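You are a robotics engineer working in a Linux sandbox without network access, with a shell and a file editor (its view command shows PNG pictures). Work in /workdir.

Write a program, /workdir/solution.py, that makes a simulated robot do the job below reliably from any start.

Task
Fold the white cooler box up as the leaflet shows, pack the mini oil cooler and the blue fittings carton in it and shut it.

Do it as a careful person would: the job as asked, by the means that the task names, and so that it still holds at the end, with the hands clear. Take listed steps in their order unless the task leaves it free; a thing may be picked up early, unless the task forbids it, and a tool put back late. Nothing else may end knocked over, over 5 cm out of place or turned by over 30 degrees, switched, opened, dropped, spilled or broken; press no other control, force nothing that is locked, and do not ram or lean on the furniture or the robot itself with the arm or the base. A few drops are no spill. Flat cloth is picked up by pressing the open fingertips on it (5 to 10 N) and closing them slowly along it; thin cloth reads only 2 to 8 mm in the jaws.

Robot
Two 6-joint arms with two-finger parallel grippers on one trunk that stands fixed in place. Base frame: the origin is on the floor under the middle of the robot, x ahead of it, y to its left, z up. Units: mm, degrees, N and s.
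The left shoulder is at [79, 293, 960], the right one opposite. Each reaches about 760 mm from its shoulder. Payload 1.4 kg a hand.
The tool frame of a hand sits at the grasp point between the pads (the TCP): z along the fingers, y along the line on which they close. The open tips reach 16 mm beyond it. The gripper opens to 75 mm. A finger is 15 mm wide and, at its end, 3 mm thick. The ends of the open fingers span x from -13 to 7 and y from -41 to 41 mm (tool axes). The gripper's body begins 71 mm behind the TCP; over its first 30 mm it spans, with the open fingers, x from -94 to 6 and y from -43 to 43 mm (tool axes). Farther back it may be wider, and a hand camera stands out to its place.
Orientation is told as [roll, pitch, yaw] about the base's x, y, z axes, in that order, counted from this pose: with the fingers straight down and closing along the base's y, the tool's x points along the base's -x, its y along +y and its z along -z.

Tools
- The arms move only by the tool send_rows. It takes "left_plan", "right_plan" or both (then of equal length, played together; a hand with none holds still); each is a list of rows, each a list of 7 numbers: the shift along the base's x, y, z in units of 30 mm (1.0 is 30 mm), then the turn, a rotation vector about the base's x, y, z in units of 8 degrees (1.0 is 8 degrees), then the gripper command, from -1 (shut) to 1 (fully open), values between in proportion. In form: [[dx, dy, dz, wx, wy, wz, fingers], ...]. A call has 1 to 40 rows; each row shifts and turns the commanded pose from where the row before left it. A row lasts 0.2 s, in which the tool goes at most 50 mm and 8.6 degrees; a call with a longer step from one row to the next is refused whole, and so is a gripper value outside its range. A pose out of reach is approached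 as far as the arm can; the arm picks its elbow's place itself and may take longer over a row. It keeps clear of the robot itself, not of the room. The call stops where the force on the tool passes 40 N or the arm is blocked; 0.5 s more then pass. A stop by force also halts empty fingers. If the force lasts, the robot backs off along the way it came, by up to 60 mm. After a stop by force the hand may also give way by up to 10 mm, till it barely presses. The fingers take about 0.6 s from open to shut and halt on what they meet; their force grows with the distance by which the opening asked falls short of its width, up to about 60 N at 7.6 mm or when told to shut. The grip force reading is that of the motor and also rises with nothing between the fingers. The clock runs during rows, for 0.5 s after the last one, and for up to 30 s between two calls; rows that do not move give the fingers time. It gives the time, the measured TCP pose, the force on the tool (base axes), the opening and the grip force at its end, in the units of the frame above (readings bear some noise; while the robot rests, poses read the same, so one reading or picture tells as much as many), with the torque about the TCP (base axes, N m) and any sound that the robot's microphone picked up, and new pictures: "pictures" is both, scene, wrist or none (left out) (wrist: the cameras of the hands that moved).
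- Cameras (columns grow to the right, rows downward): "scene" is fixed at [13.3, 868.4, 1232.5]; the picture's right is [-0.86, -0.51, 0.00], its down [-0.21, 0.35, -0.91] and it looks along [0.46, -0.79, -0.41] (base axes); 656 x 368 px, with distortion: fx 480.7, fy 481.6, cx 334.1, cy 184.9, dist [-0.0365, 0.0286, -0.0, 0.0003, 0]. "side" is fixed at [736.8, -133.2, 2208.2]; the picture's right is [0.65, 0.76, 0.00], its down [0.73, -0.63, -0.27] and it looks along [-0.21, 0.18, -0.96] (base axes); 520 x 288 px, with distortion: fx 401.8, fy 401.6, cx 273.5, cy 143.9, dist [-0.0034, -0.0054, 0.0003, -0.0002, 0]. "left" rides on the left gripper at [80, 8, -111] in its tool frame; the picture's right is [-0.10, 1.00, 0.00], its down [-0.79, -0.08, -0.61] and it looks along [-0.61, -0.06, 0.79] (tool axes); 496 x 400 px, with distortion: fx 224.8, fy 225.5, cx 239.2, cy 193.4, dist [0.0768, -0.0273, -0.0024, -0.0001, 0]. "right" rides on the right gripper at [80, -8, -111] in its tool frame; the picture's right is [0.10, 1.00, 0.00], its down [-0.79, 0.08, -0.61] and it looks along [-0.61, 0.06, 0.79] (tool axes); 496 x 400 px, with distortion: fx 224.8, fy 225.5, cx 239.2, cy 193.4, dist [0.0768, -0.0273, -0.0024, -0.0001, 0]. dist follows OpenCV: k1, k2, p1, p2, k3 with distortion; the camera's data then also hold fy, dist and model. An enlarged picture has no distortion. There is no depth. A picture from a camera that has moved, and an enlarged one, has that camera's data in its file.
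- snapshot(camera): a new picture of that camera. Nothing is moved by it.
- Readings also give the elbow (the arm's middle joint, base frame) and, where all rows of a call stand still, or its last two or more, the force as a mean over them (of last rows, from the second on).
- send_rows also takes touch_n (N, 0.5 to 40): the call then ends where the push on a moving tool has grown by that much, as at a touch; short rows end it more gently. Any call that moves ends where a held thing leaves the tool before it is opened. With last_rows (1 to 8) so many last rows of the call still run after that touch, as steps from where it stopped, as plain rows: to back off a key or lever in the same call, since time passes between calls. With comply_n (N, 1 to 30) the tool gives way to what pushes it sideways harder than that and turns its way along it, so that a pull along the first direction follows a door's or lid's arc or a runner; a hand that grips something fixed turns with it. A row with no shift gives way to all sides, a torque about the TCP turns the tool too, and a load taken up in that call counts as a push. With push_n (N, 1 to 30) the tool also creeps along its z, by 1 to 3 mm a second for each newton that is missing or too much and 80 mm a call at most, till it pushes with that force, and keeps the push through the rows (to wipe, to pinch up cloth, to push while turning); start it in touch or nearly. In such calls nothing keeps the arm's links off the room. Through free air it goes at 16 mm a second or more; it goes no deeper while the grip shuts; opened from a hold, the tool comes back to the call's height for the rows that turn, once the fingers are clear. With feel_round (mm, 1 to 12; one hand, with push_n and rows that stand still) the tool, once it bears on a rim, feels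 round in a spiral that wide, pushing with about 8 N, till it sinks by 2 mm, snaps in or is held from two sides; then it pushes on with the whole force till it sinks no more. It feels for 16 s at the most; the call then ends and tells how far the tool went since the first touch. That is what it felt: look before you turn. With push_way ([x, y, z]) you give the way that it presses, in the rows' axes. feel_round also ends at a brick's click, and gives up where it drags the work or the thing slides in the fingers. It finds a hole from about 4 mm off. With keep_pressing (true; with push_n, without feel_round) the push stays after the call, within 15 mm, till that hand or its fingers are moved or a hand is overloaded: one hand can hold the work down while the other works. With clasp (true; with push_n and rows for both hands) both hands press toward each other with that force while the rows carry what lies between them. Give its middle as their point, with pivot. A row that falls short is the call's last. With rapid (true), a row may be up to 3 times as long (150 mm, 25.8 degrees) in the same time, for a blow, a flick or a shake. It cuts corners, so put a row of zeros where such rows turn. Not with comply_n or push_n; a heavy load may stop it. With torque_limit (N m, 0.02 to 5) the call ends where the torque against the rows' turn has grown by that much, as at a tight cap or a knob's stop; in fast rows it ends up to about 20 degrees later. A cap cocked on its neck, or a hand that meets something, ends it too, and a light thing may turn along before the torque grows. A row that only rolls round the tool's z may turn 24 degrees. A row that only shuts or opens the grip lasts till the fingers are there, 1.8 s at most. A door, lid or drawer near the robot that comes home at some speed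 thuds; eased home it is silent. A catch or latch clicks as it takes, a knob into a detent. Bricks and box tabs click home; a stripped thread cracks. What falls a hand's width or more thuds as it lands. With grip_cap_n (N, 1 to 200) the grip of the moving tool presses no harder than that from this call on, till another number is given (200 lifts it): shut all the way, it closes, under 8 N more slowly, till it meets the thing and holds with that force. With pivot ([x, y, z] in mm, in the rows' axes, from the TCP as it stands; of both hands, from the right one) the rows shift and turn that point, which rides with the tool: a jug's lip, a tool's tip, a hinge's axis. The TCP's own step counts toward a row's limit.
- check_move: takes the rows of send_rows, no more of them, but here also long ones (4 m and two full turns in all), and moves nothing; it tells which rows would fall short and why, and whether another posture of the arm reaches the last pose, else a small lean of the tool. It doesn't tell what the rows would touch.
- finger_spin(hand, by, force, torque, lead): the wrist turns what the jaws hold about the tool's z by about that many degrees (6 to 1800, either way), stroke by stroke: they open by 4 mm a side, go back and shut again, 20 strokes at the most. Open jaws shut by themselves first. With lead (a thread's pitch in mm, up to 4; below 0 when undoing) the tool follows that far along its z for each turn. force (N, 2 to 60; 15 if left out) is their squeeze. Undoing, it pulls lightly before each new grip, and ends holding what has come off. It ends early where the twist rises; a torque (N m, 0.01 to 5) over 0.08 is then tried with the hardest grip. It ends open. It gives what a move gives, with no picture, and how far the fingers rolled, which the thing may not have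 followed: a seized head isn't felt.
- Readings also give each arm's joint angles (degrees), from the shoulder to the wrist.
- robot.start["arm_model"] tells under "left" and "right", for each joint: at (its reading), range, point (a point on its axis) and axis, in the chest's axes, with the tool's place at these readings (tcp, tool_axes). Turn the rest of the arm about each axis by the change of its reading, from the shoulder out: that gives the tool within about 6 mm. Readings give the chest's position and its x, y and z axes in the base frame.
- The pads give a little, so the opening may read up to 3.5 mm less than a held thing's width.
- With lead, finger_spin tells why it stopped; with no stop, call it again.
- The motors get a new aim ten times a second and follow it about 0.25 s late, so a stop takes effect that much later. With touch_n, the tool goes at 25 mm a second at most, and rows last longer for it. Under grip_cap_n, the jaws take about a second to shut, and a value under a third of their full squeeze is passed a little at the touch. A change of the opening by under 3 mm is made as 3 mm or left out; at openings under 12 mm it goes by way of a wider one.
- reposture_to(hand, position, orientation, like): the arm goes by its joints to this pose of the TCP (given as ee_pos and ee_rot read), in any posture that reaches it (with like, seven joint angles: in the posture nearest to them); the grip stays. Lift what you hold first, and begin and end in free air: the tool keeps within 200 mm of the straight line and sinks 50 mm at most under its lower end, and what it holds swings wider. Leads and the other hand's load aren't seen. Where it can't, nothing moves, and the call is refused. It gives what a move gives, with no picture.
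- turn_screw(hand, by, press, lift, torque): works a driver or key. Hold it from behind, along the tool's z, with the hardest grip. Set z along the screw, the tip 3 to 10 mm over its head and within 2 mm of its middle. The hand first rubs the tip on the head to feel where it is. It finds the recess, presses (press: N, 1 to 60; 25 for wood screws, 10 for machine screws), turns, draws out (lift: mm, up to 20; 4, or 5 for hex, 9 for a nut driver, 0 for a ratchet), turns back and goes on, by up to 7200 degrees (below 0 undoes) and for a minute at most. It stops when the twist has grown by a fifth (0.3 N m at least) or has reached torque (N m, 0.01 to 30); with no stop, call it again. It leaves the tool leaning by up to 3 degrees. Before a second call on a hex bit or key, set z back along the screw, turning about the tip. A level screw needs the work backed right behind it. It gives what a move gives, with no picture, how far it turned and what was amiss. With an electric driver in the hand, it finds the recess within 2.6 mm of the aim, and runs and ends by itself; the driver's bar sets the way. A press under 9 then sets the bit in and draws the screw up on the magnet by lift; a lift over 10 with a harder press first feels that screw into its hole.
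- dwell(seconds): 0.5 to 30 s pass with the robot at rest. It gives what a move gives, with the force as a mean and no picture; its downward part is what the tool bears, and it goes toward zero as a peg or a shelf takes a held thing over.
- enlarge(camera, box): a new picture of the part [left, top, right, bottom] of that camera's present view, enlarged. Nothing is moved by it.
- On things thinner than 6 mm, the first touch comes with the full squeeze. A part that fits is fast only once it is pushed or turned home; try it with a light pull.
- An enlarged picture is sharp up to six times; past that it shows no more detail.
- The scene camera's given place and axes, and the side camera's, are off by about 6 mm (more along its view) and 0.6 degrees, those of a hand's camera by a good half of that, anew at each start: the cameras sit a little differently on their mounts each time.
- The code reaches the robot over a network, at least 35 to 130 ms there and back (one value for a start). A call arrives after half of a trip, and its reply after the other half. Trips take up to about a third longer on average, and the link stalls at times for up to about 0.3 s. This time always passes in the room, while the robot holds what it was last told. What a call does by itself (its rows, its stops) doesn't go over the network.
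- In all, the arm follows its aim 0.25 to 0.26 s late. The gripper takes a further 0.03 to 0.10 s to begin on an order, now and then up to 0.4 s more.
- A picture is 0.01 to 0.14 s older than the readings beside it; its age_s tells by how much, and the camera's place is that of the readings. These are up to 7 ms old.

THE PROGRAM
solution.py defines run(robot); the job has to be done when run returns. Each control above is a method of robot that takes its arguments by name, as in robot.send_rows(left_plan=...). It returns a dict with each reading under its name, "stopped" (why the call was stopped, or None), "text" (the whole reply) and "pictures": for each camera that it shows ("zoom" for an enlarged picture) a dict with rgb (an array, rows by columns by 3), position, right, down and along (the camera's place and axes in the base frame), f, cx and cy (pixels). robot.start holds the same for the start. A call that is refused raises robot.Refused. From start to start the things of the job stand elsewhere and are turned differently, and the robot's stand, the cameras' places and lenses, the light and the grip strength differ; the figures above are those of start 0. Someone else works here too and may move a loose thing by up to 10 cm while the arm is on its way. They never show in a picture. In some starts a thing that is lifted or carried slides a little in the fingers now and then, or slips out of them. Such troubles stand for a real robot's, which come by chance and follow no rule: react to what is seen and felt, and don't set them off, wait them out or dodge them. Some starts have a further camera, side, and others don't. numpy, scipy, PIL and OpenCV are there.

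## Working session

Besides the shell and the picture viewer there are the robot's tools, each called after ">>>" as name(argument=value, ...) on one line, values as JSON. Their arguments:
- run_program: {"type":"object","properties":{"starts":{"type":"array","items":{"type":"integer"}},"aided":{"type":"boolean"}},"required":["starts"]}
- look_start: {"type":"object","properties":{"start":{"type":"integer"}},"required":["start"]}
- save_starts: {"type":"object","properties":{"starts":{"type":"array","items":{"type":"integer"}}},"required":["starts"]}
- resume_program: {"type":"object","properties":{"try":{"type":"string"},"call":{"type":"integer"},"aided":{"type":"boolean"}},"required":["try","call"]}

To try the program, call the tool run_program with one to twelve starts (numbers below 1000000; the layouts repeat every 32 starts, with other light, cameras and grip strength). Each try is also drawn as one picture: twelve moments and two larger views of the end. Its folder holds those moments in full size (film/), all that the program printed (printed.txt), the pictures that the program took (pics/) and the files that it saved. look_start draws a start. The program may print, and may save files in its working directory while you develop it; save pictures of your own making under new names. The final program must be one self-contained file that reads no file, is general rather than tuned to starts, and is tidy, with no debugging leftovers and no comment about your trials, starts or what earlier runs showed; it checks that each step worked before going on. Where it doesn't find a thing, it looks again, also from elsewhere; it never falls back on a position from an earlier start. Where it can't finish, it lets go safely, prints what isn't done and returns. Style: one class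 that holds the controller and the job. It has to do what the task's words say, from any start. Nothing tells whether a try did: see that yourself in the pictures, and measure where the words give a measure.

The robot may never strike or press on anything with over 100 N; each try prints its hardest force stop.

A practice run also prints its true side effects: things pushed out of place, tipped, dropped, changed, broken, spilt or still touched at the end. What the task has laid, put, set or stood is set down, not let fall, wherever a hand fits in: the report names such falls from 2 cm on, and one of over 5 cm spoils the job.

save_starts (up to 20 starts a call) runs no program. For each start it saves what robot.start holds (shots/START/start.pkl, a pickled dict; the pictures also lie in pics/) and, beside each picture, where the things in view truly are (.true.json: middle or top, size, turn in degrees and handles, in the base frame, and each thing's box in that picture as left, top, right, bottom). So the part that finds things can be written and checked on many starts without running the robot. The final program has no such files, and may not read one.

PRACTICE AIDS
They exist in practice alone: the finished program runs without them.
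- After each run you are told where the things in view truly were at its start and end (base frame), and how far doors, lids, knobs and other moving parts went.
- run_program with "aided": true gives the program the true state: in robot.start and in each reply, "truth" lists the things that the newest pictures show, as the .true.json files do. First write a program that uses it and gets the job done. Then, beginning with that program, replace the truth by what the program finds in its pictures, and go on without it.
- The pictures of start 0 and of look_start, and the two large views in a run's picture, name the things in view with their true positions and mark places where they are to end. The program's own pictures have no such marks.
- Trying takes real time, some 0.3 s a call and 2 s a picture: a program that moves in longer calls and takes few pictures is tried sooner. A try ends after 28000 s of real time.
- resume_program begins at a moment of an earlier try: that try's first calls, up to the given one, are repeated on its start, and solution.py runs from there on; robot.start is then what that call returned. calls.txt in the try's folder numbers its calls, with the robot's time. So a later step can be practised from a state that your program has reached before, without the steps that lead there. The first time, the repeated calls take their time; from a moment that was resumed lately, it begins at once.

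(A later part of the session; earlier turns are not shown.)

```bash
cd /workdir; cat src/b_const.py src/c_head.py src/d_see.py
```

```text
# ---- What is estimated from the pictures

# Each arm has joint offsets, sag under its own weight, a tilt of its shoulder and an error in its camera's mount.
# SHAKE is the part of a camera's error that changes from picture to picture.
CAMERA={'left':slice(0,24),'right':slice(24,48),'scene':slice(48,54)}
CAMERAS,SHAKE,BOX,FOLDS=slice(0,54),slice(54,60),slice(60,63),slice(63,77)
DRIFT=.004
FOLD={name:FOLDS.start+i for i,name in enumerate(HINGE)}
ARM_DOUBT=[1,1.5,1.5,2.5,1.5,1.5]+[.01,.15,.25,.5,.8,.01]+[3,3,3,.5,.5,.3]+[3,3,3,.3,.3,.3]
DOUBT=np.r_[ARM_DOUBT,ARM_DOUBT,[5]*3,[.5]*3,[.3]*3,[.08]*3,[300,300,180],[.2]*len(HINGE)]
BALL=np.array([unit(v) for v in itertools.product((-1,0,1),repeat=3) if any(v)])
def reckon(hand,q,error):
    """Where a tool truly is when its joints read q."""
    return shoulder_tilt(hand,error)@fk(hand,q+error[:6]+error[6:12]*weight_torques(hand,q))
def shoulder_tilt(hand,error): return shift(SHOULDER[hand])@twist(error[12:18])@shift(-SHOULDER[hand])
def around(centre,radius,step):
    """A grid of places round a pose."""
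    offsets=np.arange(-radius,radius+.1,step); return centre[:3,3]+[(x,y,0) for x in offsets for y in offsets]
def hunt(view,probes,rate,places,guess,turn,step):
    """Tries a thing's probe points at these places, turned both ways from a guess; gives the best rating and pose."""
    best=(-np.inf,guess); seen=at(inv(view.eye),places).astype('f4')[:,None]; count=int(np.ceil(np.radians(turn)*norm(probes[:,:2]).max()/step))
    for angle in np.linspace(-turn,turn,2*count+1):
        R=guess[:3,:3]@rot(UP*angle); rating=rate(view,project(view.camera,seen+(probes@R.T@view.eye[:3,:3]).astype('f4')))
        if rating.max()>best[0]: best=(rating.max(),TF(R,places[rating.argmax()]))
    return best
def vote(view,colour,pixels):
    """From -0.5 to 0.5 by how much the pixels have that colour; 0 where they are hidden."""
    return sample(view.votes[colour],pixels)
def on_top(xs,ys,z=26): return [(x,y,z) for x in xs for y in ys]
def rate_cooler(view,pixels):
    """Dark fins in a grey frame, between red caps."""
    fins,frame,caps=np.split(pixels,[15,33],1); mean=lambda colour,part:vote(view,colour,part).mean(1)
    return mean('dark',fins)-mean('dark',frame)+.4*mean('grey',frame)+.2*mean('red',caps)-.1
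def rate_carton(view,pixels):
    """Blue inside its outline and none beside it."""
    inside,high,low=np.split(vote(view,'blue',pixels),3,1); return inside.mean(1)-np.minimum(high,low).mean(1)
def ring(length,width,z): return on_top((-27,-9,9,27),(-width,width),z)+on_top((-length,length),(-9,0,9),z)
LOOKS={COOLER:('dark',rate_cooler,np.array(on_top((-41,-20,0,20,41),(-13.5,0,13.5))+on_top((-25,25),(-21,-6.7,6.7,21))+on_top((-48,48),(-13.5,-4,0,4,13.5))+on_top((-66,66),(0,),17))),
       CARTON:('blue',rate_carton,np.array(ring(38,15,26)+ring(42,19,26)+ring(42,19,0)))}
CELL=5
CHART=np.stack(np.meshgrid(np.arange(140,860.,CELL),np.arange(-480,640.,CELL),[TABLE],indexing='ij'),-1)[:,:,0]
def footprint(*parts):
    """The cells of the chart that the hulls of these sets of points cover."""
    mask=np.zeros(CHART.shape[:2],'u1')
    for points in parts: fill(mask,((points-CHART[0,0])/CELL)[:,1::-1])
    return mask>0
def box_footprint(box,folds): return footprint(*(at(box,cloud(folds,[n])) for n in PANELS))
def outline_of(name,T):
    """Points round and along the top of one of the goods."""
    length,width,height=SIZE[name]; return at(T,np.vstack([rim(rectangle(length,w),9) for w in(width,width/3)])+UP*height)
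class Job:
    """The controller and the job."""
    def __init__(s,robot):
        s.robot=robot; s.last=dict(robot.start); s.clicks=0; s.tried=Counter()
        s.mounts={h:inv(tool_pose(s.last,h))@camera_pose(robot.start['pictures'][h]) for h in HANDS}
        s.card={}; s.goods={}; s.missing=set(); s.outcomes=[]; s.furniture=np.zeros((0,3))
        state=np.zeros(len(DOUBT)); state[BOX]=(450,50,0); s.covariance=np.diag(DOUBT**2); s.believe(state)
        s.commanded,s.key,s.pins={},{},{}; s.lag={h:np.zeros(6) for h in HANDS}; s.trail=dict.fromkeys(HANDS,FRICTION); s.load=None; s.anchor(*HANDS)
    def call(s,name,**arguments):
        reply=getattr(s.robot,name)(**arguments); s.last.update(reply); s.clicks+=str(reply.get('heard')).count('click')
        return reply
    def width(s,hand): return s.last[hand+'_width']
    def on_box(s,*point): return at(s.box,point)
    def box_way(s,*vector): return s.box[:3,:3]@vector

    # ---- Seeing: one Kalman filter holds the arms' and cameras' errors, the box's pose and its folds

    def believe(s,state):
        box=lying(*state[BOX]); s.goods.update({name:box@inv(s.box)@T for name,T in s.goods.items() if s.boxed(name)})
        s.state=state; s.box=box; s.folds=dict(zip(HINGE,state[FOLDS]))
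    def doubt(s,entries,amount):
        entries=np.arange(len(DOUBT))[entries]; s.covariance[entries,entries]+=np.square(amount)
    def expect(s,box=None,spread=35,**folds):
        """Notes what a step should have done to the box, leaving the pictures to tell."""
        state=s.state.copy(); s.doubt(BOX,(3,3,1.5)); s.doubt(FOLDS,2.*(abs(state[FOLDS])>5)*(np.diag(s.covariance)[FOLDS]<4**2))
        if box is not None: state[BOX]=planar(box); s.doubt(BOX,(25,25,8))
        for name,angle in{**(LOCKED if s.is_locked() else{}),**folds}.items():
            i=FOLD[name]; state[i]=angle; s.covariance[i]=s.covariance[:,i]=0; s.doubt(i,spread if name in folds else 1)
        s.believe(state)
    def unsure(s): return [n for n in HINGE if s.covariance[FOLD[n],FOLD[n]]>15**2]
    def true_pose(s,hand): return reckon(hand,s.joints(hand),s.state[CAMERA[hand]])
    def joints(s,hand): return ik(hand,tool_pose(s.last,hand))
    def joints_for(s,hand,T):
        """What the joints have to read for the tool to truly be at T."""
        error=s.state[CAMERA[hand]]; q=ik(hand,inv(shoulder_tilt(hand,error))@T)
        return None if q is None else q-error[:6]-error[6:12]*weight_torques(hand,q-error[:6])
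    def mount(s,hand,state): return s.mounts[hand]@twist(state[CAMERA[hand]][18:])
    def eye(s,view,state):
        error=state[CAMERA[view.name]]
        fixed=reckon(view.name,view.q,error)@s.mount(view.name,state) if view.name in HANDS else camera_pose(view.camera)@twist(error)
        return fixed@twist(state[SHAKE])
    def picture(s,name):
        camera=s.call('snapshot',camera=name)['pictures'][name]; view=SimpleNamespace(name=name,camera=camera); hidden=np.zeros(camera['rgb'].shape[:2],'u1')
        if name in HANDS:
            view.q=ik(name,camera_pose(camera)@inv(s.mounts[name])); hidden=hand_mask(camera,inv(s.mount(name,s.state)),s.width(name))
        view.eye=s.eye(view,s.state)
        for hand in set(HANDS)-{name}:
            arm=spheres(hand,s.joints(hand),s.width(hand))
            for centre,radius in zip(at(inv(view.eye),arm[:,:3]),arm[:,3]):
                if centre[2]>max(radius,.5*norm(centre)-radius): fill(hidden,project(camera,centre+radius*BALL))
        view.seen=~grown(hidden,5); view.seen[[0,-1]]=view.seen[:,[0,-1]]=False; pale=camera['rgb'].min(2)*view.seen
        layers=colours(camera['rgb'],s.card.get(name,camera['rgb'][pale>=np.percentile(pale,97)].mean(0)))
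        view.white=layers.pop('white'); view.votes={n:(layer-.5)*view.seen for n,layer in layers.items()}
        return view
    def frames(s,view,state):
        """The panels' poses in a camera's frame."""
        base=inv(s.eye(view,state))@lying(*state[BOX]); folds=dict(zip(HINGE,state[FOLDS]))
        return np.array([base@panel(n,folds) for n in PANELS])
    def features(s,view,state,panels):
        """The points of cut edges that should show white card on one side only, with normals away from it."""
        frames=s.frames(view,state); own=frames[EDGE_PANEL]; points=on_links(own,EDGE); pixels=project(view.camera,points)
        index=np.flatnonzero(panels[EDGE_PANEL]&(points[:,2]>40)&(sample(view.seen.astype('f4'),pixels)>.9))
        points,pixels=points[index],pixels[index]; slopes=gradient(view.camera,points)
        along=np.einsum('nab,nbc,nc->na',slopes,own[index,:3,:3],np.cross(UP,EDGE_OUT[index])); normals=along[:,::-1]*(1,-1)/(norm(along)[:,None]+1e-9)
        pixel=np.einsum('nab,nb->na',np.linalg.pinv(slopes),normals)
        depth,white=(a.reshape(4,-1) for a in cast(frames,ZERO,np.vstack([points+pixel*n for n in(-2,-.4,.4,2)])))
        way=((np.array([1,1,-1,-1])@white)/2).astype(int)
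        keep=(way!=0)&(depth[1:3].min(0)>1-5/norm(points))&(norm(along)*points[:,2]>.3*view.camera['f']); normals=normals*way[:,None]
        return index[keep],points[keep],pixels[keep],normals[keep]
    def sensitivity(s,view,state,panels,points,normals):
        """How far the pixels of points on these panels move along their normals with each entry of the state."""
        slopes=np.einsum('na,nab->nb',normals,gradient(view.camera,points)); J=np.zeros((len(points),len(DOUBT))); eye=s.eye(view,state); frames=s.frames(view,state)
        turning=lambda pivot,axis:np.radians(np.cross(points-pivot,slopes)@axis)
        J[:,SHAKE]=-np.c_[slopes,turning(ZERO,np.eye(3))]
        if not hasattr(view,'coupling'): view.coupling=np.array([untwist(inv(eye)@s.eye(view,state+step))*100 for step in np.eye(len(DOUBT))[CAMERA[view.name]]/100]).T
        J[:,CAMERA[view.name]]=J[:,SHAKE]@view.coupling
        J[:,BOX]=np.c_[slopes@eye[:2,:3].T,turning(frames[0,:3,3],eye[2,:3])]
        for i,name in enumerate(HINGE):
            point,_,axis=crease(name); J[:,FOLD[name]]=turning(at(frames[i+1],point),frames[i+1,:3,:3]@axis)*MOVES[panels,i]
        return J
    def solve(s,state,J,offsets,scale):
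        """The state and covariance that best explain measured offsets, with little heed to stray ones."""
        new=state
        for _ in range(4):
            weighted=J.T/(1+((offsets-J@(new-state))/scale)**2); covariance=np.linalg.solve(np.eye(len(DOUBT))+s.covariance@weighted@J,s.covariance)
            new=s.state+covariance@weighted@(offsets+J@(state-s.state))
        return new,(covariance+covariance.T)/2
    def accept(s,state,covariance):
        state[SHAKE]=covariance[SHAKE]=covariance[:,SHAKE]=0; s.covariance=covariance; s.doubt(SHAKE,DOUBT[SHAKE]); s.doubt(CAMERAS,DRIFT*DOUBT[CAMERAS]); s.believe(state)
    def align(s,view,state,hidden,reaches):
        """Draws the model's edges onto the picture's; gives the result and the share of edges that were met."""
        panels=np.array([not set(chain(n))&set(hidden) for n in PANELS])
        for reach in reaches:
            index,points,pixels,normals=s.features(view,state,panels)
            if len(index)<20: return state,None,0
            offsets,contrast=find_edges(view.white,pixels,normals,reach); J=s.sensitivity(view,state,EDGE_PANEL[index],points,normals); found=contrast>.3
            state,covariance=s.solve(state,J[found],offsets[found],max(.7,reach/4))
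        return state,covariance,np.mean(found&(abs(offsets)<1.5))
    def search(s,view,radius,turn):
        """The pose of the box at which its outline best fits the picture."""
        frames=np.array([panel(n,s.folds) for n in PANELS]); inside,outside=(on_links(frames[EDGE_PANEL],EDGE+EDGE_OUT*d) for d in(-8,8))
        eye=at(inv(s.box),view.eye[:3,3]); pairs=np.flatnonzero(np.isinf(cast(frames,eye,outside-eye)[0])); pairs=pairs[::len(pairs)//45+1]
        rate=lambda view,pixels:vote(view,'card',pixels)@np.repeat([1,-1],len(pairs))
        return hunt(view,np.vstack([inside[pairs],outside[pairs]])-MIDDLE[:3,3],rate,around(s.box@MIDDLE,radius,14),s.box,turn,14)[1]@inv(MIDDLE)
    def placed(s,view,box):
        """The likeliest state in which the picture would show the box as it would now at another pose."""
        corners=np.repeat(rim(rectangle(200,200),999),2,0); wanted=project(view.camera,at(inv(view.eye)@box,corners)); normals=np.tile(np.eye(2),(4,1))
        state=s.state.copy(); state[BOX]=planar(box); state[BOX][2]-=360*round((state[BOX][2]-s.state[BOX][2])/360)
        for _ in range(2):
            points=at(s.frames(view,state)[0],corners); offsets=((wanted-project(view.camera,points))*normals).sum(1)
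            state,_=s.solve(state,s.sensitivity(view,state,np.zeros(8,int),points,normals)/4,offsets/4,99)
        return state
    def rating(s,view,state,name=None):
        """By how many the points of a flap's edges, or of all, that show in a picture outnumber those that don't."""
        _,_,pixels,normals=s.features(view,state,np.array([name is None or name in chain(n) for n in PANELS]))
        offsets,contrast=find_edges(view.white,pixels,normals,2) if len(pixels) else(0,0)
        return np.sum(ramp(contrast,.15,.45)*ramp(np.abs(offsets),2.5,1)-.5)
    def scan(s,view,state,name):
        """A state with the angle of a fold at which its flap clearly fits the picture best, if there is one."""
        angles=np.arange(-2,116.,2); states=np.tile(state,(len(angles),1)); states[:,FOLD[name]]=angles
        ratings=np.array([s.rating(view,state,name) for state in states]); best=ratings.argmax()
        return states[best] if ratings[best]>max(1,ratings[abs(angles-angles[best])>13].max())+2 else None
    def cover(s,view,state):
        """By how many the pixels of card within the box's silhouette outnumber the others."""
        mask=np.zeros(view.seen.shape,'u1')
        for frame,name in zip(s.frames(view,state),PANELS): fill(mask,project(view.camera,at(frame,CORNERS[name])))
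        return view.votes['card'][mask>0].sum()
    def decide(s,views,outcomes):
        """Expects that one of these sets of folds which best fits the pictures. The last one is the likeliest."""
        def suppose(folds): s.covariance=covariance.copy(); s.believe(state); s.expect(spread=7,**folds)
        def roughly(folds): suppose(folds); return sum(s.cover(view,s.state) for view in views)
        def closely(folds):
            suppose(folds); fits=[(view,s.align(view,s.state,s.unsure(),(14,10,7,4,2.5))[0]) for view in views]
            merit=sum(s.rating(*fit)+s.cover(*fit)/60 for fit in fits)+5*(folds is outcomes[-1])
            return merit,{name:np.mean([fitted[FOLD[name]] for _,fitted in fits]) for name in folds}
        s.expect(**outcomes[-1])
        for view in views: s.fit(view,60,15,scan=False)
        state,covariance=s.state,s.covariance; likely=sorted(outcomes[:-2],key=roughly)[-7:]+outcomes[-2:]; suppose(max(map(closely,likely),key=itemgetter(0))[1])
    def attempts(s,view,radius,turn):
        """Fits to a picture as (merit, state, covariance, covariance before); the more one bends the estimate, the less its merit."""
        def attempt(seed,handicap):
            state,covariance,met=s.align(view,seed,s.unsure(),(12,7,4,2.5,2.5)); change=state-s.state
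            return met-handicap-max(0,change@np.linalg.solve(s.covariance,change)-25)/200,state,covariance,s.covariance
        yield attempt(s.state,0)
        if not radius: return
        box=s.search(view,radius,turn); yield attempt(s.placed(view,box),0)
        s.covariance=s.covariance.copy(); s.doubt(BOX,(radius/2,radius/2,turn/2))
        for guess in(box,*(shift(offset)@s.box for offset in(ZERO,(18,0,0),(-18,0,0),(0,18,0),(0,-18,0)))): yield attempt(s.placed(view,guess),.1)
    def fit(s,view,radius=0,turn=0,scan=True):
        """Updates the estimate from a picture if the box is found in it, searching so far round if need be."""
        hidden=s.unsure(); best=(.55,None,None,s.covariance)
        for attempt in s.attempts(view,radius,turn):
            best=max(best,attempt,key=itemgetter(0))
            if best[0]>.75: break
        _,state,covariance,s.covariance=best
        if state is None: return False
        for name in s.unsure()*scan:
            scanned=s.scan(view,state,name)
            if scanned is not None: hidden.remove(name); state,covariance,_=s.align(view,scanned,hidden,(3,3,2.5))
        if covariance is None: return False
        view.eye=s.eye(view,state); s.accept(state,covariance)
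        if view.name not in s.card:
            _,_,pixels,normals=s.features(view,state,np.ones(len(PANELS),bool)); s.card[view.name]=np.array([np.percentile(sample(c,pixels-4*normals),75) for c in cv2.split(view.camera['rgb'])])
        return True
    def fit_fingers(s,hand):
        """Finds out from the open fingertips' outlines how the hand's camera sits."""
        outline=np.array([(6.5,6.3,-6),(6.5,3,16),(6.5,0,16),(-5,0,16),(-20,0,.5)]); shifts=np.array(list(itertools.product(range(-70,71,2),repeat=2)))
        ends=[(a+(b-a)*t,b-a) for a,b,count in zip(outline,outline[1:],(12,4,8,8)) for t in np.linspace(.15,.85,count)]; J=[]; offsets=[]
        for side in(1,-1):
            tool=inv(s.mount(hand,s.state)); points,along=np.swapaxes(ends,0,1); points=at(tool,(points+(0,s.width(hand)/2,0))*(1,side,1))
            x,y=project(s.robot.start['pictures'][hand],points[13]); camera=s.call('enlarge',camera=hand,box=[x-50,y-28,x+50,y+52])['pictures']['zoom']
            image=cv2.GaussianBlur(camera['rgb'][...,0].astype('f4'),(0,0),1.2); image/=np.percentile(image,80); pixels=project(camera,points); slopes=gradient(camera,points)
            along=np.einsum('nab,nb->na',slopes,along*(1,side,1)@tool[:3,:3].T); normals=side*along[:,::-1]*(1,-1)/norm(along)[:,None]
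            outer,inner=(sample(image,pixels-normals*d+shifts[:,None]) for d in(4,-4)); best=shifts[np.clip((outer-inner)/(outer+.1),-.3,.3).sum(1).argmax()]
            found,contrast=find_edges(image,pixels+best,normals,5); clear=contrast>.2
            if clear.mean()<.7 or clear[12:16].sum()<2: return False
            slopes=np.einsum('na,nab->nb',normals,slopes); rows=np.zeros((len(points),len(DOUBT))); rows[:,CAMERA[hand]][:,18:]=-np.c_[slopes,np.radians(np.cross(points,slopes))]
            J.append(rows[clear]); offsets.append((found+normals@best)[clear])
        J,offsets=np.vstack(J)/3,np.concatenate(offsets)/3; state,_=s.solve(s.state,J,offsets,99); offsets-=J@(state-s.state)
        if np.median(abs(offsets))>1: return False
        s.accept(*s.solve(state,J,offsets,1)); return True
    def spot(s,name,views,radius):
        """Finds one of the goods within a radius of where it was; says whether it did."""
        colour,rate,probes=LOOKS[name]; was=s.goods.get(name,lying(480,0,0,TABLE)); best=(.5,None)
        for view in views:
            places=around(was,radius,4); tops=project(view.camera,at(inv(view.eye),places+UP*26)); places=places[sample(grown(view.votes[colour]>0,3).astype('f4'),tops)>0]
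            if len(places):
                _,guess=hunt(view,probes,rate,places,was,90 if radius>30 else 20,4); best=max(best,hunt(view,probes,rate,around(guess,5,1),guess,5,1),key=lambda found:found[0])
        if best[1] is not None: s.goods[name]=best[1]
        return best[1] is not None
    def chart(s,views):
        """Maps the table's near and right edges and whatever else stands on it."""
        seen=lambda colour:np.array([vote(view,colour,project(view.camera,at(inv(view.eye),CHART))) for view in views])
        free=(seen('wood').max(0)>0)|grown(box_footprint(s.box,s.folds)|footprint(*(outline_of(*thing) for thing in s.goods.items())),3)
        free=grown(~grown(~grown(free,1),4),3); free=~grown(~grown(free,4),4); labels=cv2.connectedComponents(free.astype('u1'))[1]; free=labels==np.bincount(labels[free]).argmax()
        s.edges=np.array([CHART[(free.sum(1)>25).argmax(),0,0],CHART[0,(free.sum(0)>25).argmax(),1]])
        s.blocked=~free&(CHART[...,:2]>s.edges+15).all(2); s.blocked=grown(~grown(~s.blocked,3),3); low=CHART[s.blocked&grown(free,2)][::3]
        leaflet=grown(~grown(~(s.blocked&(seen('card').max(0)>0)),3),3); foot=[CHART[column.argmax(),j] for j,column in enumerate(leaflet.T) if column.any() and j%3==0]
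        s.furniture=np.vstack([low+UP*15,low+UP*42,*(np.reshape(foot,(-1,3))+(.45*z,0,z) for z in range(60,200,25))])
```

```bash
cd /workdir; cat src/e_move.py src/f_plan.py; cat dev/dv.py
```

```text
    # ---- Moving the soft arms

    def anchor(s,*hands):
        """Takes the hands' commands up from where they are."""
        for hand in hands:
            s.commanded[hand]=tool_pose(s.last,hand); s.key[hand]=Key(s.true_pose(hand),width=s.width(hand))
    def command(s,hand,key):
        """The pose to command for the arm to come to rest at a key and exert its force."""
        q,before=s.joints_for(hand,key.T),s.joints_for(hand,s.key[hand].T)
        if q is None: raise Trouble('a pose is out of reach')
        if before is not None: s.lag[hand]=np.clip(s.lag[hand]+(q-before)/.15,-1,1)
        s.key[hand]=key; friction=s.trail[hand]*s.lag[hand]*ramp(norm(key.force),14,0)
        return fk(hand,np.clip(q+yielding(hand,q,key)+friction,JOINT_LOW+.4,JOINT_HIGH-.4))
    def play(s,plans,**options):
        """Takes each hand through its keys, one to a row where the rows' limits allow."""
        if any(s.joints_for(hand,key.T) is None for hand,keys in plans.items() for key in keys): raise Trouble('a pose is out of reach')
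        rows={hand:[] for hand in plans}; halfway=[]
        for i in range(max(map(len,plans.values()))):
            was=dict(s.commanded); s.commanded.update({hand:s.command(hand,keys[min(i,len(keys)-1)]) for hand,keys in plans.items()})
            steps={hand:row_between(was[hand],s.commanded[hand]) for hand in plans}; count=1+int(max(max(norm(step[:3])/1.64,norm(step[3:])/1.06) for step in steps.values()))
            halfway+=[{hand:blend(was[hand],s.commanded[hand],(j+.5)/count) for hand in plans} for j in range(count)]
            for hand,step in steps.items():
                fingers=-1 if s.key[hand].shut else np.clip(s.key[hand].width/37.5-1,-1,1); rows[hand]+=[[*(step/count).tolist(),float(fingers)]]*count
        for i in range(0,len(halfway),40):
            reply=s.call('send_rows',**{hand+'_plan':rows[hand][i:i+40] for hand in plans},**options)
            why=reply['stopped']; short=next((text for name,text in reply.items() if 'out of reach' in name),None)
            if why or short: s.anchor(*plans)
            if why and 'held thing' in why: s.load=None; raise Slipped(why)
            if why: raise Trouble(why)
            if short: s.commanded.update(halfway[i+int(re.findall(r'\d+',short)[0])-1]); raise Trouble('a row fell short')
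    def allows(s,hand,keys):
        """Whether the robot would let a hand go through these keys, even if they were a little nearer to its body."""
        joints=[s.joints_for(hand,key.T) for key in keys]
        if any(q is None for q in joints): return False
        joints=[q+yielding(hand,q,key) for q,key in zip(joints,keys)]; path=[np.linspace(b,a,1+int(abs(b-a).max()/45),endpoint=False)[::-1] for a,b in zip(joints[:1]+joints,joints)]
        poses=[s.commanded[hand],*(shift((-3,0,0))@fk(hand,q) for q in np.vstack(path))]; fingers=max(key.width for key in keys)/37.5-1
        rows=[[*row_between(*pair).tolist(),float(min(fingers,1))] for pair in zip(poses,poses[1:])]
        return not any('fall short' in name for name in s.robot.check_move(**{hand+'_plan':rows}))
    def rows(s,hand,keys,step=30):
        start,found=s.key[hand],[]
        for key in keys:
            distance,angle=apart(start.T,key.T); count=max(key.rows,int(np.ceil(max(distance/step,angle/7))))
            found+=[start.towards(key,(i+1)/count) for i in range(count)]; start=key
        return found
    def move(s,hand,*keys,**options):
        """Moves one hand. The other, if it pins the box down, bears part of the sideways load."""
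        rows=s.rows(hand,keys); pin=s.pins.get(OTHER[hand]); plans={hand:rows}
        if pin: plans[OTHER[hand]]=[pin.but(force=pin.force-.45*row.force*(1,1,0)) for row in rows]
        s.play(plans,**options)
    def miss(s,hand):
        key=s.key[hand]; return at(key.T,key.contact)-at(s.true_pose(hand),key.contact)
    def trim(s,hand):
        """Has the commands make up for half of what the joints fall short, and gives the other half."""
        half=(s.joints_for(hand,s.key[hand].T)-s.joints(hand))/2; s.commanded[hand]=fk(hand,ik(hand,s.commanded[hand])-half)
        return half
    def settle(s,hand,tolerance=1.5,tries=2):
        """Brings a hand to its key; what it misses is put down in equal parts to the joints' offsets and to their friction."""
        for _ in range(tries):
            if norm(s.miss(hand))<tolerance: return
            half,lag=s.trim(hand),s.lag[hand]; s.trail[hand]=np.clip(s.trail[hand]+half*lag,.3*FRICTION,1.8*FRICTION); s.lag[hand]=np.clip(lag+half/.05,-1,1)
            s.play({hand:[s.key[hand]]})
    def hover(s,hand,key):
        """A key above this one, clear of the box."""
        height=max(70,cloud(s.folds)[:,2].max()+27)+TABLE-at(key.T,TIP)[2]
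        return key.slack(T=raised(hand,key.T,max(height,0)))
    def rise(s):
        plans={}; s.pins={}
        for hand,key in s.key.items():
            above=s.hover(hand,key)
            if apart(above.T,key.T)[0]>3: plans[hand]=s.rows(hand,[key.slack(rows=2)]*bool(key.force.any())+[above])
        if plans: s.play(plans)
    def let_go(s):
        """Sets down what a hand carries, opens it, draws the fingers back along themselves and lifts both hands."""
        for hand in sorted(HANDS,key=lambda hand:hand in s.pins):
            key=s.key[hand]
            if hand==s.load and s.width(hand)>15:
                with suppress(Trouble): s.move(hand,key.slack(T=shift(UP*(TABLE+6-at(key.T,TIP)[2]))@key.T,shut=True),touch_n=6)
            if at(s.key[hand].T,TIP)[2]<TABLE+cloud(s.folds)[:,2].max()+25:
                key=s.key[hand].slack(shut=False,width=0 if hand in s.pins else min(75,s.width(hand)+12),rows=3)
                with suppress(Trouble): s.play({hand:s.rows(hand,[key,key.but(T=shift(UP*8)@key.T@shift((0,0,-25)),rows=3)])},grip_cap_n=200)
        s.load=None
        with suppress(Trouble): s.rise()
    def sweep(s,start,goal):
        """The rows that take the joints straight from keys to others, and how much room the arms have on the way."""
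        ends={h:[s.joints_for(h,keys.get(h,start[h]).T) for keys in(start,goal)] for h in HANDS}; count=1
        if any(q is None for pair in ends.values() for q in pair): raise Trouble('a pose is out of reach')
        while True:
            joints={h:np.linspace(*ends[h],count+1) for h in HANDS}; poses={h:[reckon(h,q,s.state[CAMERA[h]]) for q in joints[h]] for h in goal}
            if all(np.less(apart(*pair),(46,8)).all() for path in poses.values() for pair in zip(path,path[1:])): break
            count+=1+count//8
        plans={}
        for hand,path in poses.items():
            heights=np.array([at(T,TIP)[2] for T in path]); lifts=np.maximum(0,np.linspace(heights[0],heights[-1],count+1)-heights)
            plans[hand]=[goal[hand].but(T=shift(UP*lift)@T) for T,lift in zip(path[1:-1],lifts[1:])]+[goal[hand]]
        arms=[[spheres(h,joints[h][i+1],max(start[h].width,goal.get(h,start[h]).width)) for h in HANDS] for i in range(count)]
        return plans,min(min(gap(*pair),off_platform(np.vstack(pair))+10) for pair in arms)
    def goto(s,goal):
        """Goes through free air, by way of the parking places if the arms would meet."""
        park={h:goal[h].but(T=PARK[h]) for h in goal}; best=(-np.inf,)
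        for route in[[goal],*([{h:park[h]},{OTHER[h]:goal[OTHER[h]]},{h:goal[h]}] for h in goal if len(goal)>1),[park,goal]]:
            legs=[s.sweep({**s.key,**ChainMap(*route[:i][::-1])},leg) for i,leg in enumerate(route)]; room=min(room for _,room in legs)
            if room>best[0]+3: best=(room,legs)
            if room>6: break
        for plans,_ in best[1]: s.play(plans)
        for hand in goal: s.trail[hand]=(s.trail[hand]+FRICTION)/2; s.trim(hand)

    # ---- Choosing postures

    def obstacles(s,ignore=(),*swept):
        """Points on whatever stands up from the table, and on what a step will sweep, in the base frame."""
        box=np.vstack([cloud(s.folds,[n for n in PANELS if n not in ignore or n is None]),*swept])
        return np.vstack([at(s.box,box[box[:,2]>8]),s.furniture,*(outline_of(n,T) for n,T in s.goods.items() if n not in ignore)])
    def room(s,hand,keys,obstacles,margin=4):
        """For each key the spheres that the arm takes up, and what the posture costs; None if there is no room for it."""
        joints,taken=[],[]
        for key in keys:
            q=s.joints_for(hand,key.T)
            if q is None or slack(q)<4 or q[2]<30: return None
            joints.append(q)
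        for key,q in zip(keys,joints):
            outline=skin(round(key.width)); loaded=q+strain(hand,q,key.contact,key.force)
            if slack(loaded)<1.5 or(at(key.T,outline)[:,2]+.12*(outline[:,2]-16)).min()<TABLE-3.5: return None
            if key.firm and apart(fk(hand,loaded),fk(hand,q))[0]>TRAVEL+4: return None
            if key.force[2]<-8 and(at(key.T,key.contact)[:2]<s.edges+12).any(): return None
            taken.append(np.vstack([spheres(hand,q,key.width),spheres(hand,loaded,key.width)]))
            if off_platform(taken[-1])<3 or len(obstacles) and clearance(key.T,key.width,obstacles)<margin: return None
        return np.array(taken),max(0,20-min(map(slack,joints)))*.5+max(0,22-off_platform(np.vstack(taken)))*.5
    def postures(s,options,ignore=(),hands=HANDS):
        """The options that have room, from the cheapest on: (least cost from here on, cost, hand, maker of the keys, spheres)."""
        obstacles=s.obstacles(ignore); rated=[(cost+8*s.tried[label(hand,make)],hand,make) for cost,make in options for hand in hands]
        for cost,hand,make in sorted(rated,key=itemgetter(0)):
            found=s.room(hand,make(),obstacles)
            if found: yield cost,cost+found[1],hand,make,found[0]
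    def choose(s,options,ignore=(),pins=None,hands=HANDS):
        """The best posture, as (hand, maker of its keys, key with which the other hand pins the box or None)."""
        best=(np.inf,); pins=pins and lru_cache(pins)
        for least,cost,hand,make,taken in s.postures(options,ignore,hands):
            for more,pin,beside in pins(OTHER[hand]) if pins else[(0,None,None)]:
                if cost+more>=best[0]: break
                distance=gap(np.vstack(taken),beside[0]) if pin else 50; crossed=SIDE[hand]*(beside[0,0,1]-taken[0,0,1]) if pin else 0
                total=cost+more+max(0,50-distance)*.5+max(0,crossed)*.1
                if distance>0 and total<best[0]: best=(total,hand,make,pin)
            if least>best[0]-2: break
        if len(best)==1: raise NoRoom
        return best[1:]
    def pins_on(s,spots,press,swept,hand):
        """The ways for a hand to press on one of these spots of the box, from the best on: (cost, key, spheres)."""
        obstacles=s.obstacles(SIZE,*swept); found=[]
        for(i,spot),lean,swing,roll in itertools.product(enumerate(spots),(8,20,32,44,54),(0,-30,30,-60,60),(0,-45,45,-90,90)):
            point=s.on_box(*np.r_[spot,1.5][:3]); key=pressing(point,leaning(hand,point,lean,roll,swing)); force=bearable(hand,key,press); key.force=-force*UP
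            room=force and s.room(hand,[key],obstacles,10)
            if room: found.append((i*1.5+lean*.1+abs(swing)*.05+abs(roll)*.02+(press-force)*1.2,key,room[0]))
        return sorted(found,key=itemgetter(0))
    def begin(s,options,ignore=(),pins=None,goods=()):
        """Chooses a posture, pins the box if need be and brings the hand to its first key. Gives the hand and its keys."""
        def vetted(keys):
            if s.allows(hand,keys): return keys
            s.tried[label(hand,make)]+=2; raise Trouble('the robot has no room for this posture')
        hand,make,pin=s.choose(options,ignore,pins); other=OTHER[hand]; s.tried[label(hand,make)]+=1; was,first=s.box,make()[0]
        s.rise(); s.goto({hand:s.hover(hand,first),other:s.hover(other,pin or Key(PARK[other],width=s.key[other].width))})
        s.check(*[other]*bool(pin),hand,goods=goods); keys=vetted(make())
        if np.greater(apart(keys[0].T,first.T),(14,7)).any(): raise Trouble('things have moved')
        if pin:
            pin=pin.but(T=s.box@inv(was)@pin.T); above,*down=touch_down(pin)
            s.move(other,above); s.settle(other); s.move(other,*down); s.pins[other]=pin
        s.move(hand,keys[0]); s.settle(hand); s.look(hand,search=(0,0)); keys=vetted(make()); s.move(hand,keys[0]); s.settle(hand)
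        return hand,keys
"""dev subclass of the built Job: logging, comparison with the truth, resume"""
import sys,pickle,copy,time,os,traceback
import built
from built import *
np.set_printoptions(precision=1,suppress=True,linewidth=200)
SHORT={'left side':'LS','right side':'RS','left front ear':'LF','right front ear':'RF','left back ear':'LB','right back ear':'RB','front wall':'FW','wall top':'WT','inner wall':'IW','back wall':'BW','lid':'LID','left lid wing':'LW','right lid wing':'RW','lid flap':'TK'}
PV={'LS':(-91.5,0),'RS':(91.5,0),'FW':(0,-71.6),'BW':(0,71.5)}
SKIP=('jl','robot','views','snaps','trace','skip','rescue','stop','t0')
def fmt(v): return ','.join('%.0f'%x for x in v)
class Dev(Job):
    friction=False; rescue=True; skip=0; stop=999
    def __init__(s,robot,resume=None):
        s.views=[]; s.jl=[]; s.snaps={}; s.trace=[]; s.t0=time.time()
        if resume:
            s.__dict__.update(pickle.load(open('/workdir/runs/%s/snaps.pkl'%resume[0],'rb'))[resume[1]]); s.robot=robot; s.__dict__.setdefault('trail',dict.fromkeys(HANDS,FRICTION)); s.__dict__.setdefault('outcomes',[]); s.friction=False; s.skip=s.index; s.index=0; s.depth=0; s.line=''
            return
        s.n=0; s.tf={}; s.tb=None; s.tg={}; s.line=''; s.index=0; s.depth=0; s.tilt=0; super().__init__(robot); s.truth(robot.start)
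    def truth(s,r):
        T={}
        for t in r.get('truth',[]):
            n=t['name']
            if n in SIZE: s.tg[n]=np.r_[t['centre'],t['yaw'],t.get('tilt',0)]
            elif n=='white cooler box': T['']=t
            elif 'now' in t:
                k=SHORT.get(n.replace('white cooler box','').strip(' :,-()').replace("'s ",''))
                if k: T[k]=t; s.tf[k]=t['now']
        if '' in T:
            c=T['']['centre']; s.tb=np.r_[c[:2],T['']['yaw']]; s.tilt=T[''].get('tilt',0); A=np.array([(0,0)]+[PV[n] for n in PV if n in T],float); B=np.array([c[:2]]+[T[n]['pivot'][:2] for n in PV if n in T],float)
            if len(A)>2:
                z=((B-B.mean(0))@[1,1j]*np.conj((A-A.mean(0))@[1,1j])).sum(); z/=abs(z); o=B.mean(0)@[1,1j]-z*(A.mean(0)@[1,1j]); s.tb=np.array([o.real,o.imag,np.degrees(np.angle(z))])
    def call(s,name,**k):
        r=super().call(name,**k); s.n+=1; s.truth(r)
        for key,text in r.items():
            if 'out of reach' in key: s.say('SHORT%d(%s)'%(s.n,text[:90]))
        if r.get('heard'): s.say('HEARD(%s)'%r['heard'])
        if r.get('stopped'): s.trace.append('%d STOPTEXT '%s.n+r['text'][:420].replace('\n',' | ')); s.say('STOP%d(%s)'%(s.n,r['stopped'][:50]))
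        if name=='send_rows':
            for h in HANDS:
                if h+'_plan' in k: s.jl.append((s.n,h,ik(h,s.commanded[h]),s.joints_for(h,s.key[h].T),s.joints(h),s.lag[h].copy(),s.key[h].force,s.miss(h)))
            B=inv(lying(*s.tb)) if s.tb is not None else np.eye(4)
            s.trace.append('%d t%.0f '%(s.n,r['time'])+' '.join('%s want %s at %s F%s w%.1f'%(h[0],fmt(at(inv(s.box)@s.key[h].T,s.key[h].contact)),fmt(at(inv(s.box)@s.true_pose(h),s.key[h].contact)),fmt(-B[:3,:3]@r[h+'_wrist_force']),r[h+'_width']) for h in HANDS if h+'_plan' in k)
                +' | '+' '.join('%s%.0f'%kv for kv in s.tf.items() if abs(kv[1]-s.__dict__.setdefault('shown',{}).get(kv[0],0))>.9)+' B%s t%s'%(fmt(s.tb) if s.tb is not None else'',s.tilt)); s.shown=dict(s.tf)
        return r
    def say(s,t): s.line+=' '+t
    def flush(s):
        if s.line: print(s.line.strip()[:230],flush=True); s.trace.append('## '+s.line)
        s.line=''
    def fit(s,view,*search,**more):
        rec=dict(n=s.n,view=view,search=search,state=s.state.copy(),cov=s.covariance.copy(),card=dict(s.card),goods=dict(s.goods),tf=dict(s.tf),tb=s.tb,tg=dict(s.tg),last={k:v for k,v in s.last.items() if k not in('pictures','truth','arm_model')},mounts=s.mounts)
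        ok=super().fit(view,*search,**more); met=s.align(view,s.state,s.unsure(),(2.5,))[2]; rec.update(view=None,name=view.name,camera=view.camera,after=s.state.copy(),ok=ok); s.views.append(rec)
        s.say('%s%d%s'%(view.name[0],met*99.9,'' if ok else'!')); return ok
    def choose(s,options,*a,**k):
        r=super().choose(options,*a,**k); m=r[1]; s.say('%s%s:%s(%s)'%(m.func.__name__[:-5],''.join(x[:3] for x in m.args if isinstance(x,str)),r[0][0].upper(),','.join(map(str,m.keywords.values())))); return r
    def allows(s,hand,keys):
        ok=super().allows(hand,keys)
        if not ok: s.say('NOTALLOWED')
        return ok
    def decide(s,views,outcomes): super().decide(views,outcomes); s.say('DECIDE(%s)'%fmt([s.folds[n] for n in outcomes[0]]))
    def slide(s,goal): super().slide(goal); s.say('slid to %s'%fmt(planar(goal)))
    def let_go(s): s.say('TROUBLE(%s)'%str(sys.exc_info()[1])[:40]); super().let_go()
    def compare(s):
        if s.tb is None: return
        e=s.state[BOX]-s.tb; e[2]=(e[2]+180)%360-180; was=s.__dict__.get('told',{}); s.told=dict(s.tf); bad={}
        s.say('B%s e%s'%(fmt(s.tb),fmt(e)))
        for n,a in s.tf.items():
            d=s.folds[n]-a
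            if abs(a-was.get(n,0))>3 or abs(d)>5: s.say('%s%.0f%+.0f%s'%(n,a,d,'?'*(n in s.unsure())))
            if abs(d)>7 or n in s.unsure(): bad[n]=a
        if s.rescue and(bad or norm(e[:2])>30):
            st=s.state.copy(); s.say('RESCUE')
            if norm(e[:2])>30: st[BOX]=s.tb; s.doubt(BOX,(10,10,3))
            for n,a in bad.items(): st[FOLD[n]]=a; s.covariance[FOLD[n]]=s.covariance[:,FOLD[n]]=0; s.doubt(FOLD[n],2)
            s.believe(st)
    def spot(s,name,views,radius):
        ok=super().spot(name,views,radius)
        if ok and name in s.tg:
            g=s.tg[name]; e=planar(inv(lying(g[0],g[1],g[3]))@lying(*s.tb)@inv(s.box)@s.goods[name]); e[2]=(e[2]+90)%180-90; s.say('%s@%s e%s'%(name[:4],fmt(g),fmt(e)))
        elif not ok: s.say('%s!%d'%(name[:4],radius))
        return ok
    def fit_fingers(s,hand): ok=super().fit_fingers(hand); s.say('ff%s%d'%(hand[0],ok)); return ok
    def snap(s):
        s.snaps[s.n]=copy.deepcopy({k:v for k,v in s.__dict__.items() if k not in SKIP}); s.snaps[s.n]['last'].pop('pictures',None); s.say('[%d t%.0f]'%(s.n,s.last['time']))
    def review(s):
        try: super().review()
        except Unfinished:
            s.say('LOST')
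            if not s.rescue: raise
            for n in s.missing: g=s.tg[n]; s.goods[n]=lying(g[0],g[1],g[3],g[2]-13)
            s.missing=set()
        s.compare(); s.snap(); s.flush()
        if s.last['time']>s.stop: raise Unfinished('stop')
    def top(s,f,*a,**k):
        if s.depth==0:
            s.index+=1
            if s.index<s.skip: return
        s.depth+=1
        try: f(*a,**k)
        finally: s.depth-=1
    def survey(s):
        def f(): Job.survey(s); s.probe(); s.say('edges %s'%fmt(s.edges)); s.compare(); s.index+=1; s.snap(); s.index-=1; s.flush()
        s.top(f)
    def probe(s):
        if not s.friction: return
        out=[]
        def goq(Q,n=2):
            P={}
            for h,q in Q.items():
                T=fk(h,q); was=s.commanded[h]; s.commanded[h]=T; P[h+'_plan']=[(np.r_[(T[:3,3]-was[:3,3])/30/n,rotvec(T[:3,:3]@was[:3,:3].T)/8/n,1]).tolist()]*n
            s.call('send_rows',**P)
        for x,y,lean in((330,200,5),(480,160,30)):
            P={h:np.array([x,SIDE[h]*y,850.]) for h in HANDS}; s.goto({h:Key(pose(P[h],leaning(h,P[h],lean)),width=75) for h in HANDS}); Q={h:ik(h,s.commanded[h]) for h in HANDS}; w=np.array([1,1,-1,1,1,1])
            for a in(3,0,None,-3,0,None,.3,.6,.3,0,-.3,-.6,-.9,-1.2,-1.5):
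                if a is None: s.call('dwell',seconds=2)
                else: goq({h:Q[h]+a*w for h in HANDS})
                out.append((x,a,{h:(s.joints(h)-Q[h])*w for h in HANDS}))
        pickle.dump(out,open('probe.pkl','wb'))
    def bring(s,places):
        if s.depth==0 and s.index+1==s.skip:
            for p in places: s.tried[p]=0
        s.top(super().bring,places)
    def until(s,*a,**k): s.top(super().until,*a,**k)
    def route(s,places): r=super().route(places); s.say('>%s%s'%(fmt(r[1]),'+via'*(len(r[2])-1))); return r
    def save(s):
        s.flush(); pickle.dump(s.jl,open('jl.pkl','wb')); pickle.dump(s.views,open('views.pkl','wb')); pickle.dump(s.snaps,open('snaps.pkl','wb')); open('trace.txt','w').write('\n'.join(s.trace)+'\n')
        open('steps.txt','w').write('\n'.join(t[3:] for t in s.trace if t.startswith('##'))+'\n')
def go(robot,resume=None,cls=Dev,**options):
    if resume and isinstance(resume[-1],str):
        import glob
        resume=[(f.split('/')[-2],n) for r in resume for f in glob.glob('/workdir/runs/%s_*/snaps.pkl'%r) for n,v in pickle.load(open(f,'rb')).items() if abs(v['last']['time']-robot.start['time'])<.3 and norm(np.subtract(v['last']['right_ee_pos'],robot.start['right_ee_pos']))<2][-1]
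    options['stop']=options.get('stop',999)+robot.start['time']
    s=cls(robot,resume); s.__dict__.update(options); out=sys.stdout; sys.stdout=open(os.devnull,'w')
    try: s.work(); s.say('DONE')
    except(Trouble,Unfinished) as e: s.say('UNFINISHED %r'%e)
    except Exception: s.say('CRASH'); s.trace.append('## '+traceback.format_exc())
    finally: last=s.line; s.save(); sys.stdout=out; print(last[-60:],'t%.0f real %.0f'%(s.last['time'],time.time()-s.t0))
```

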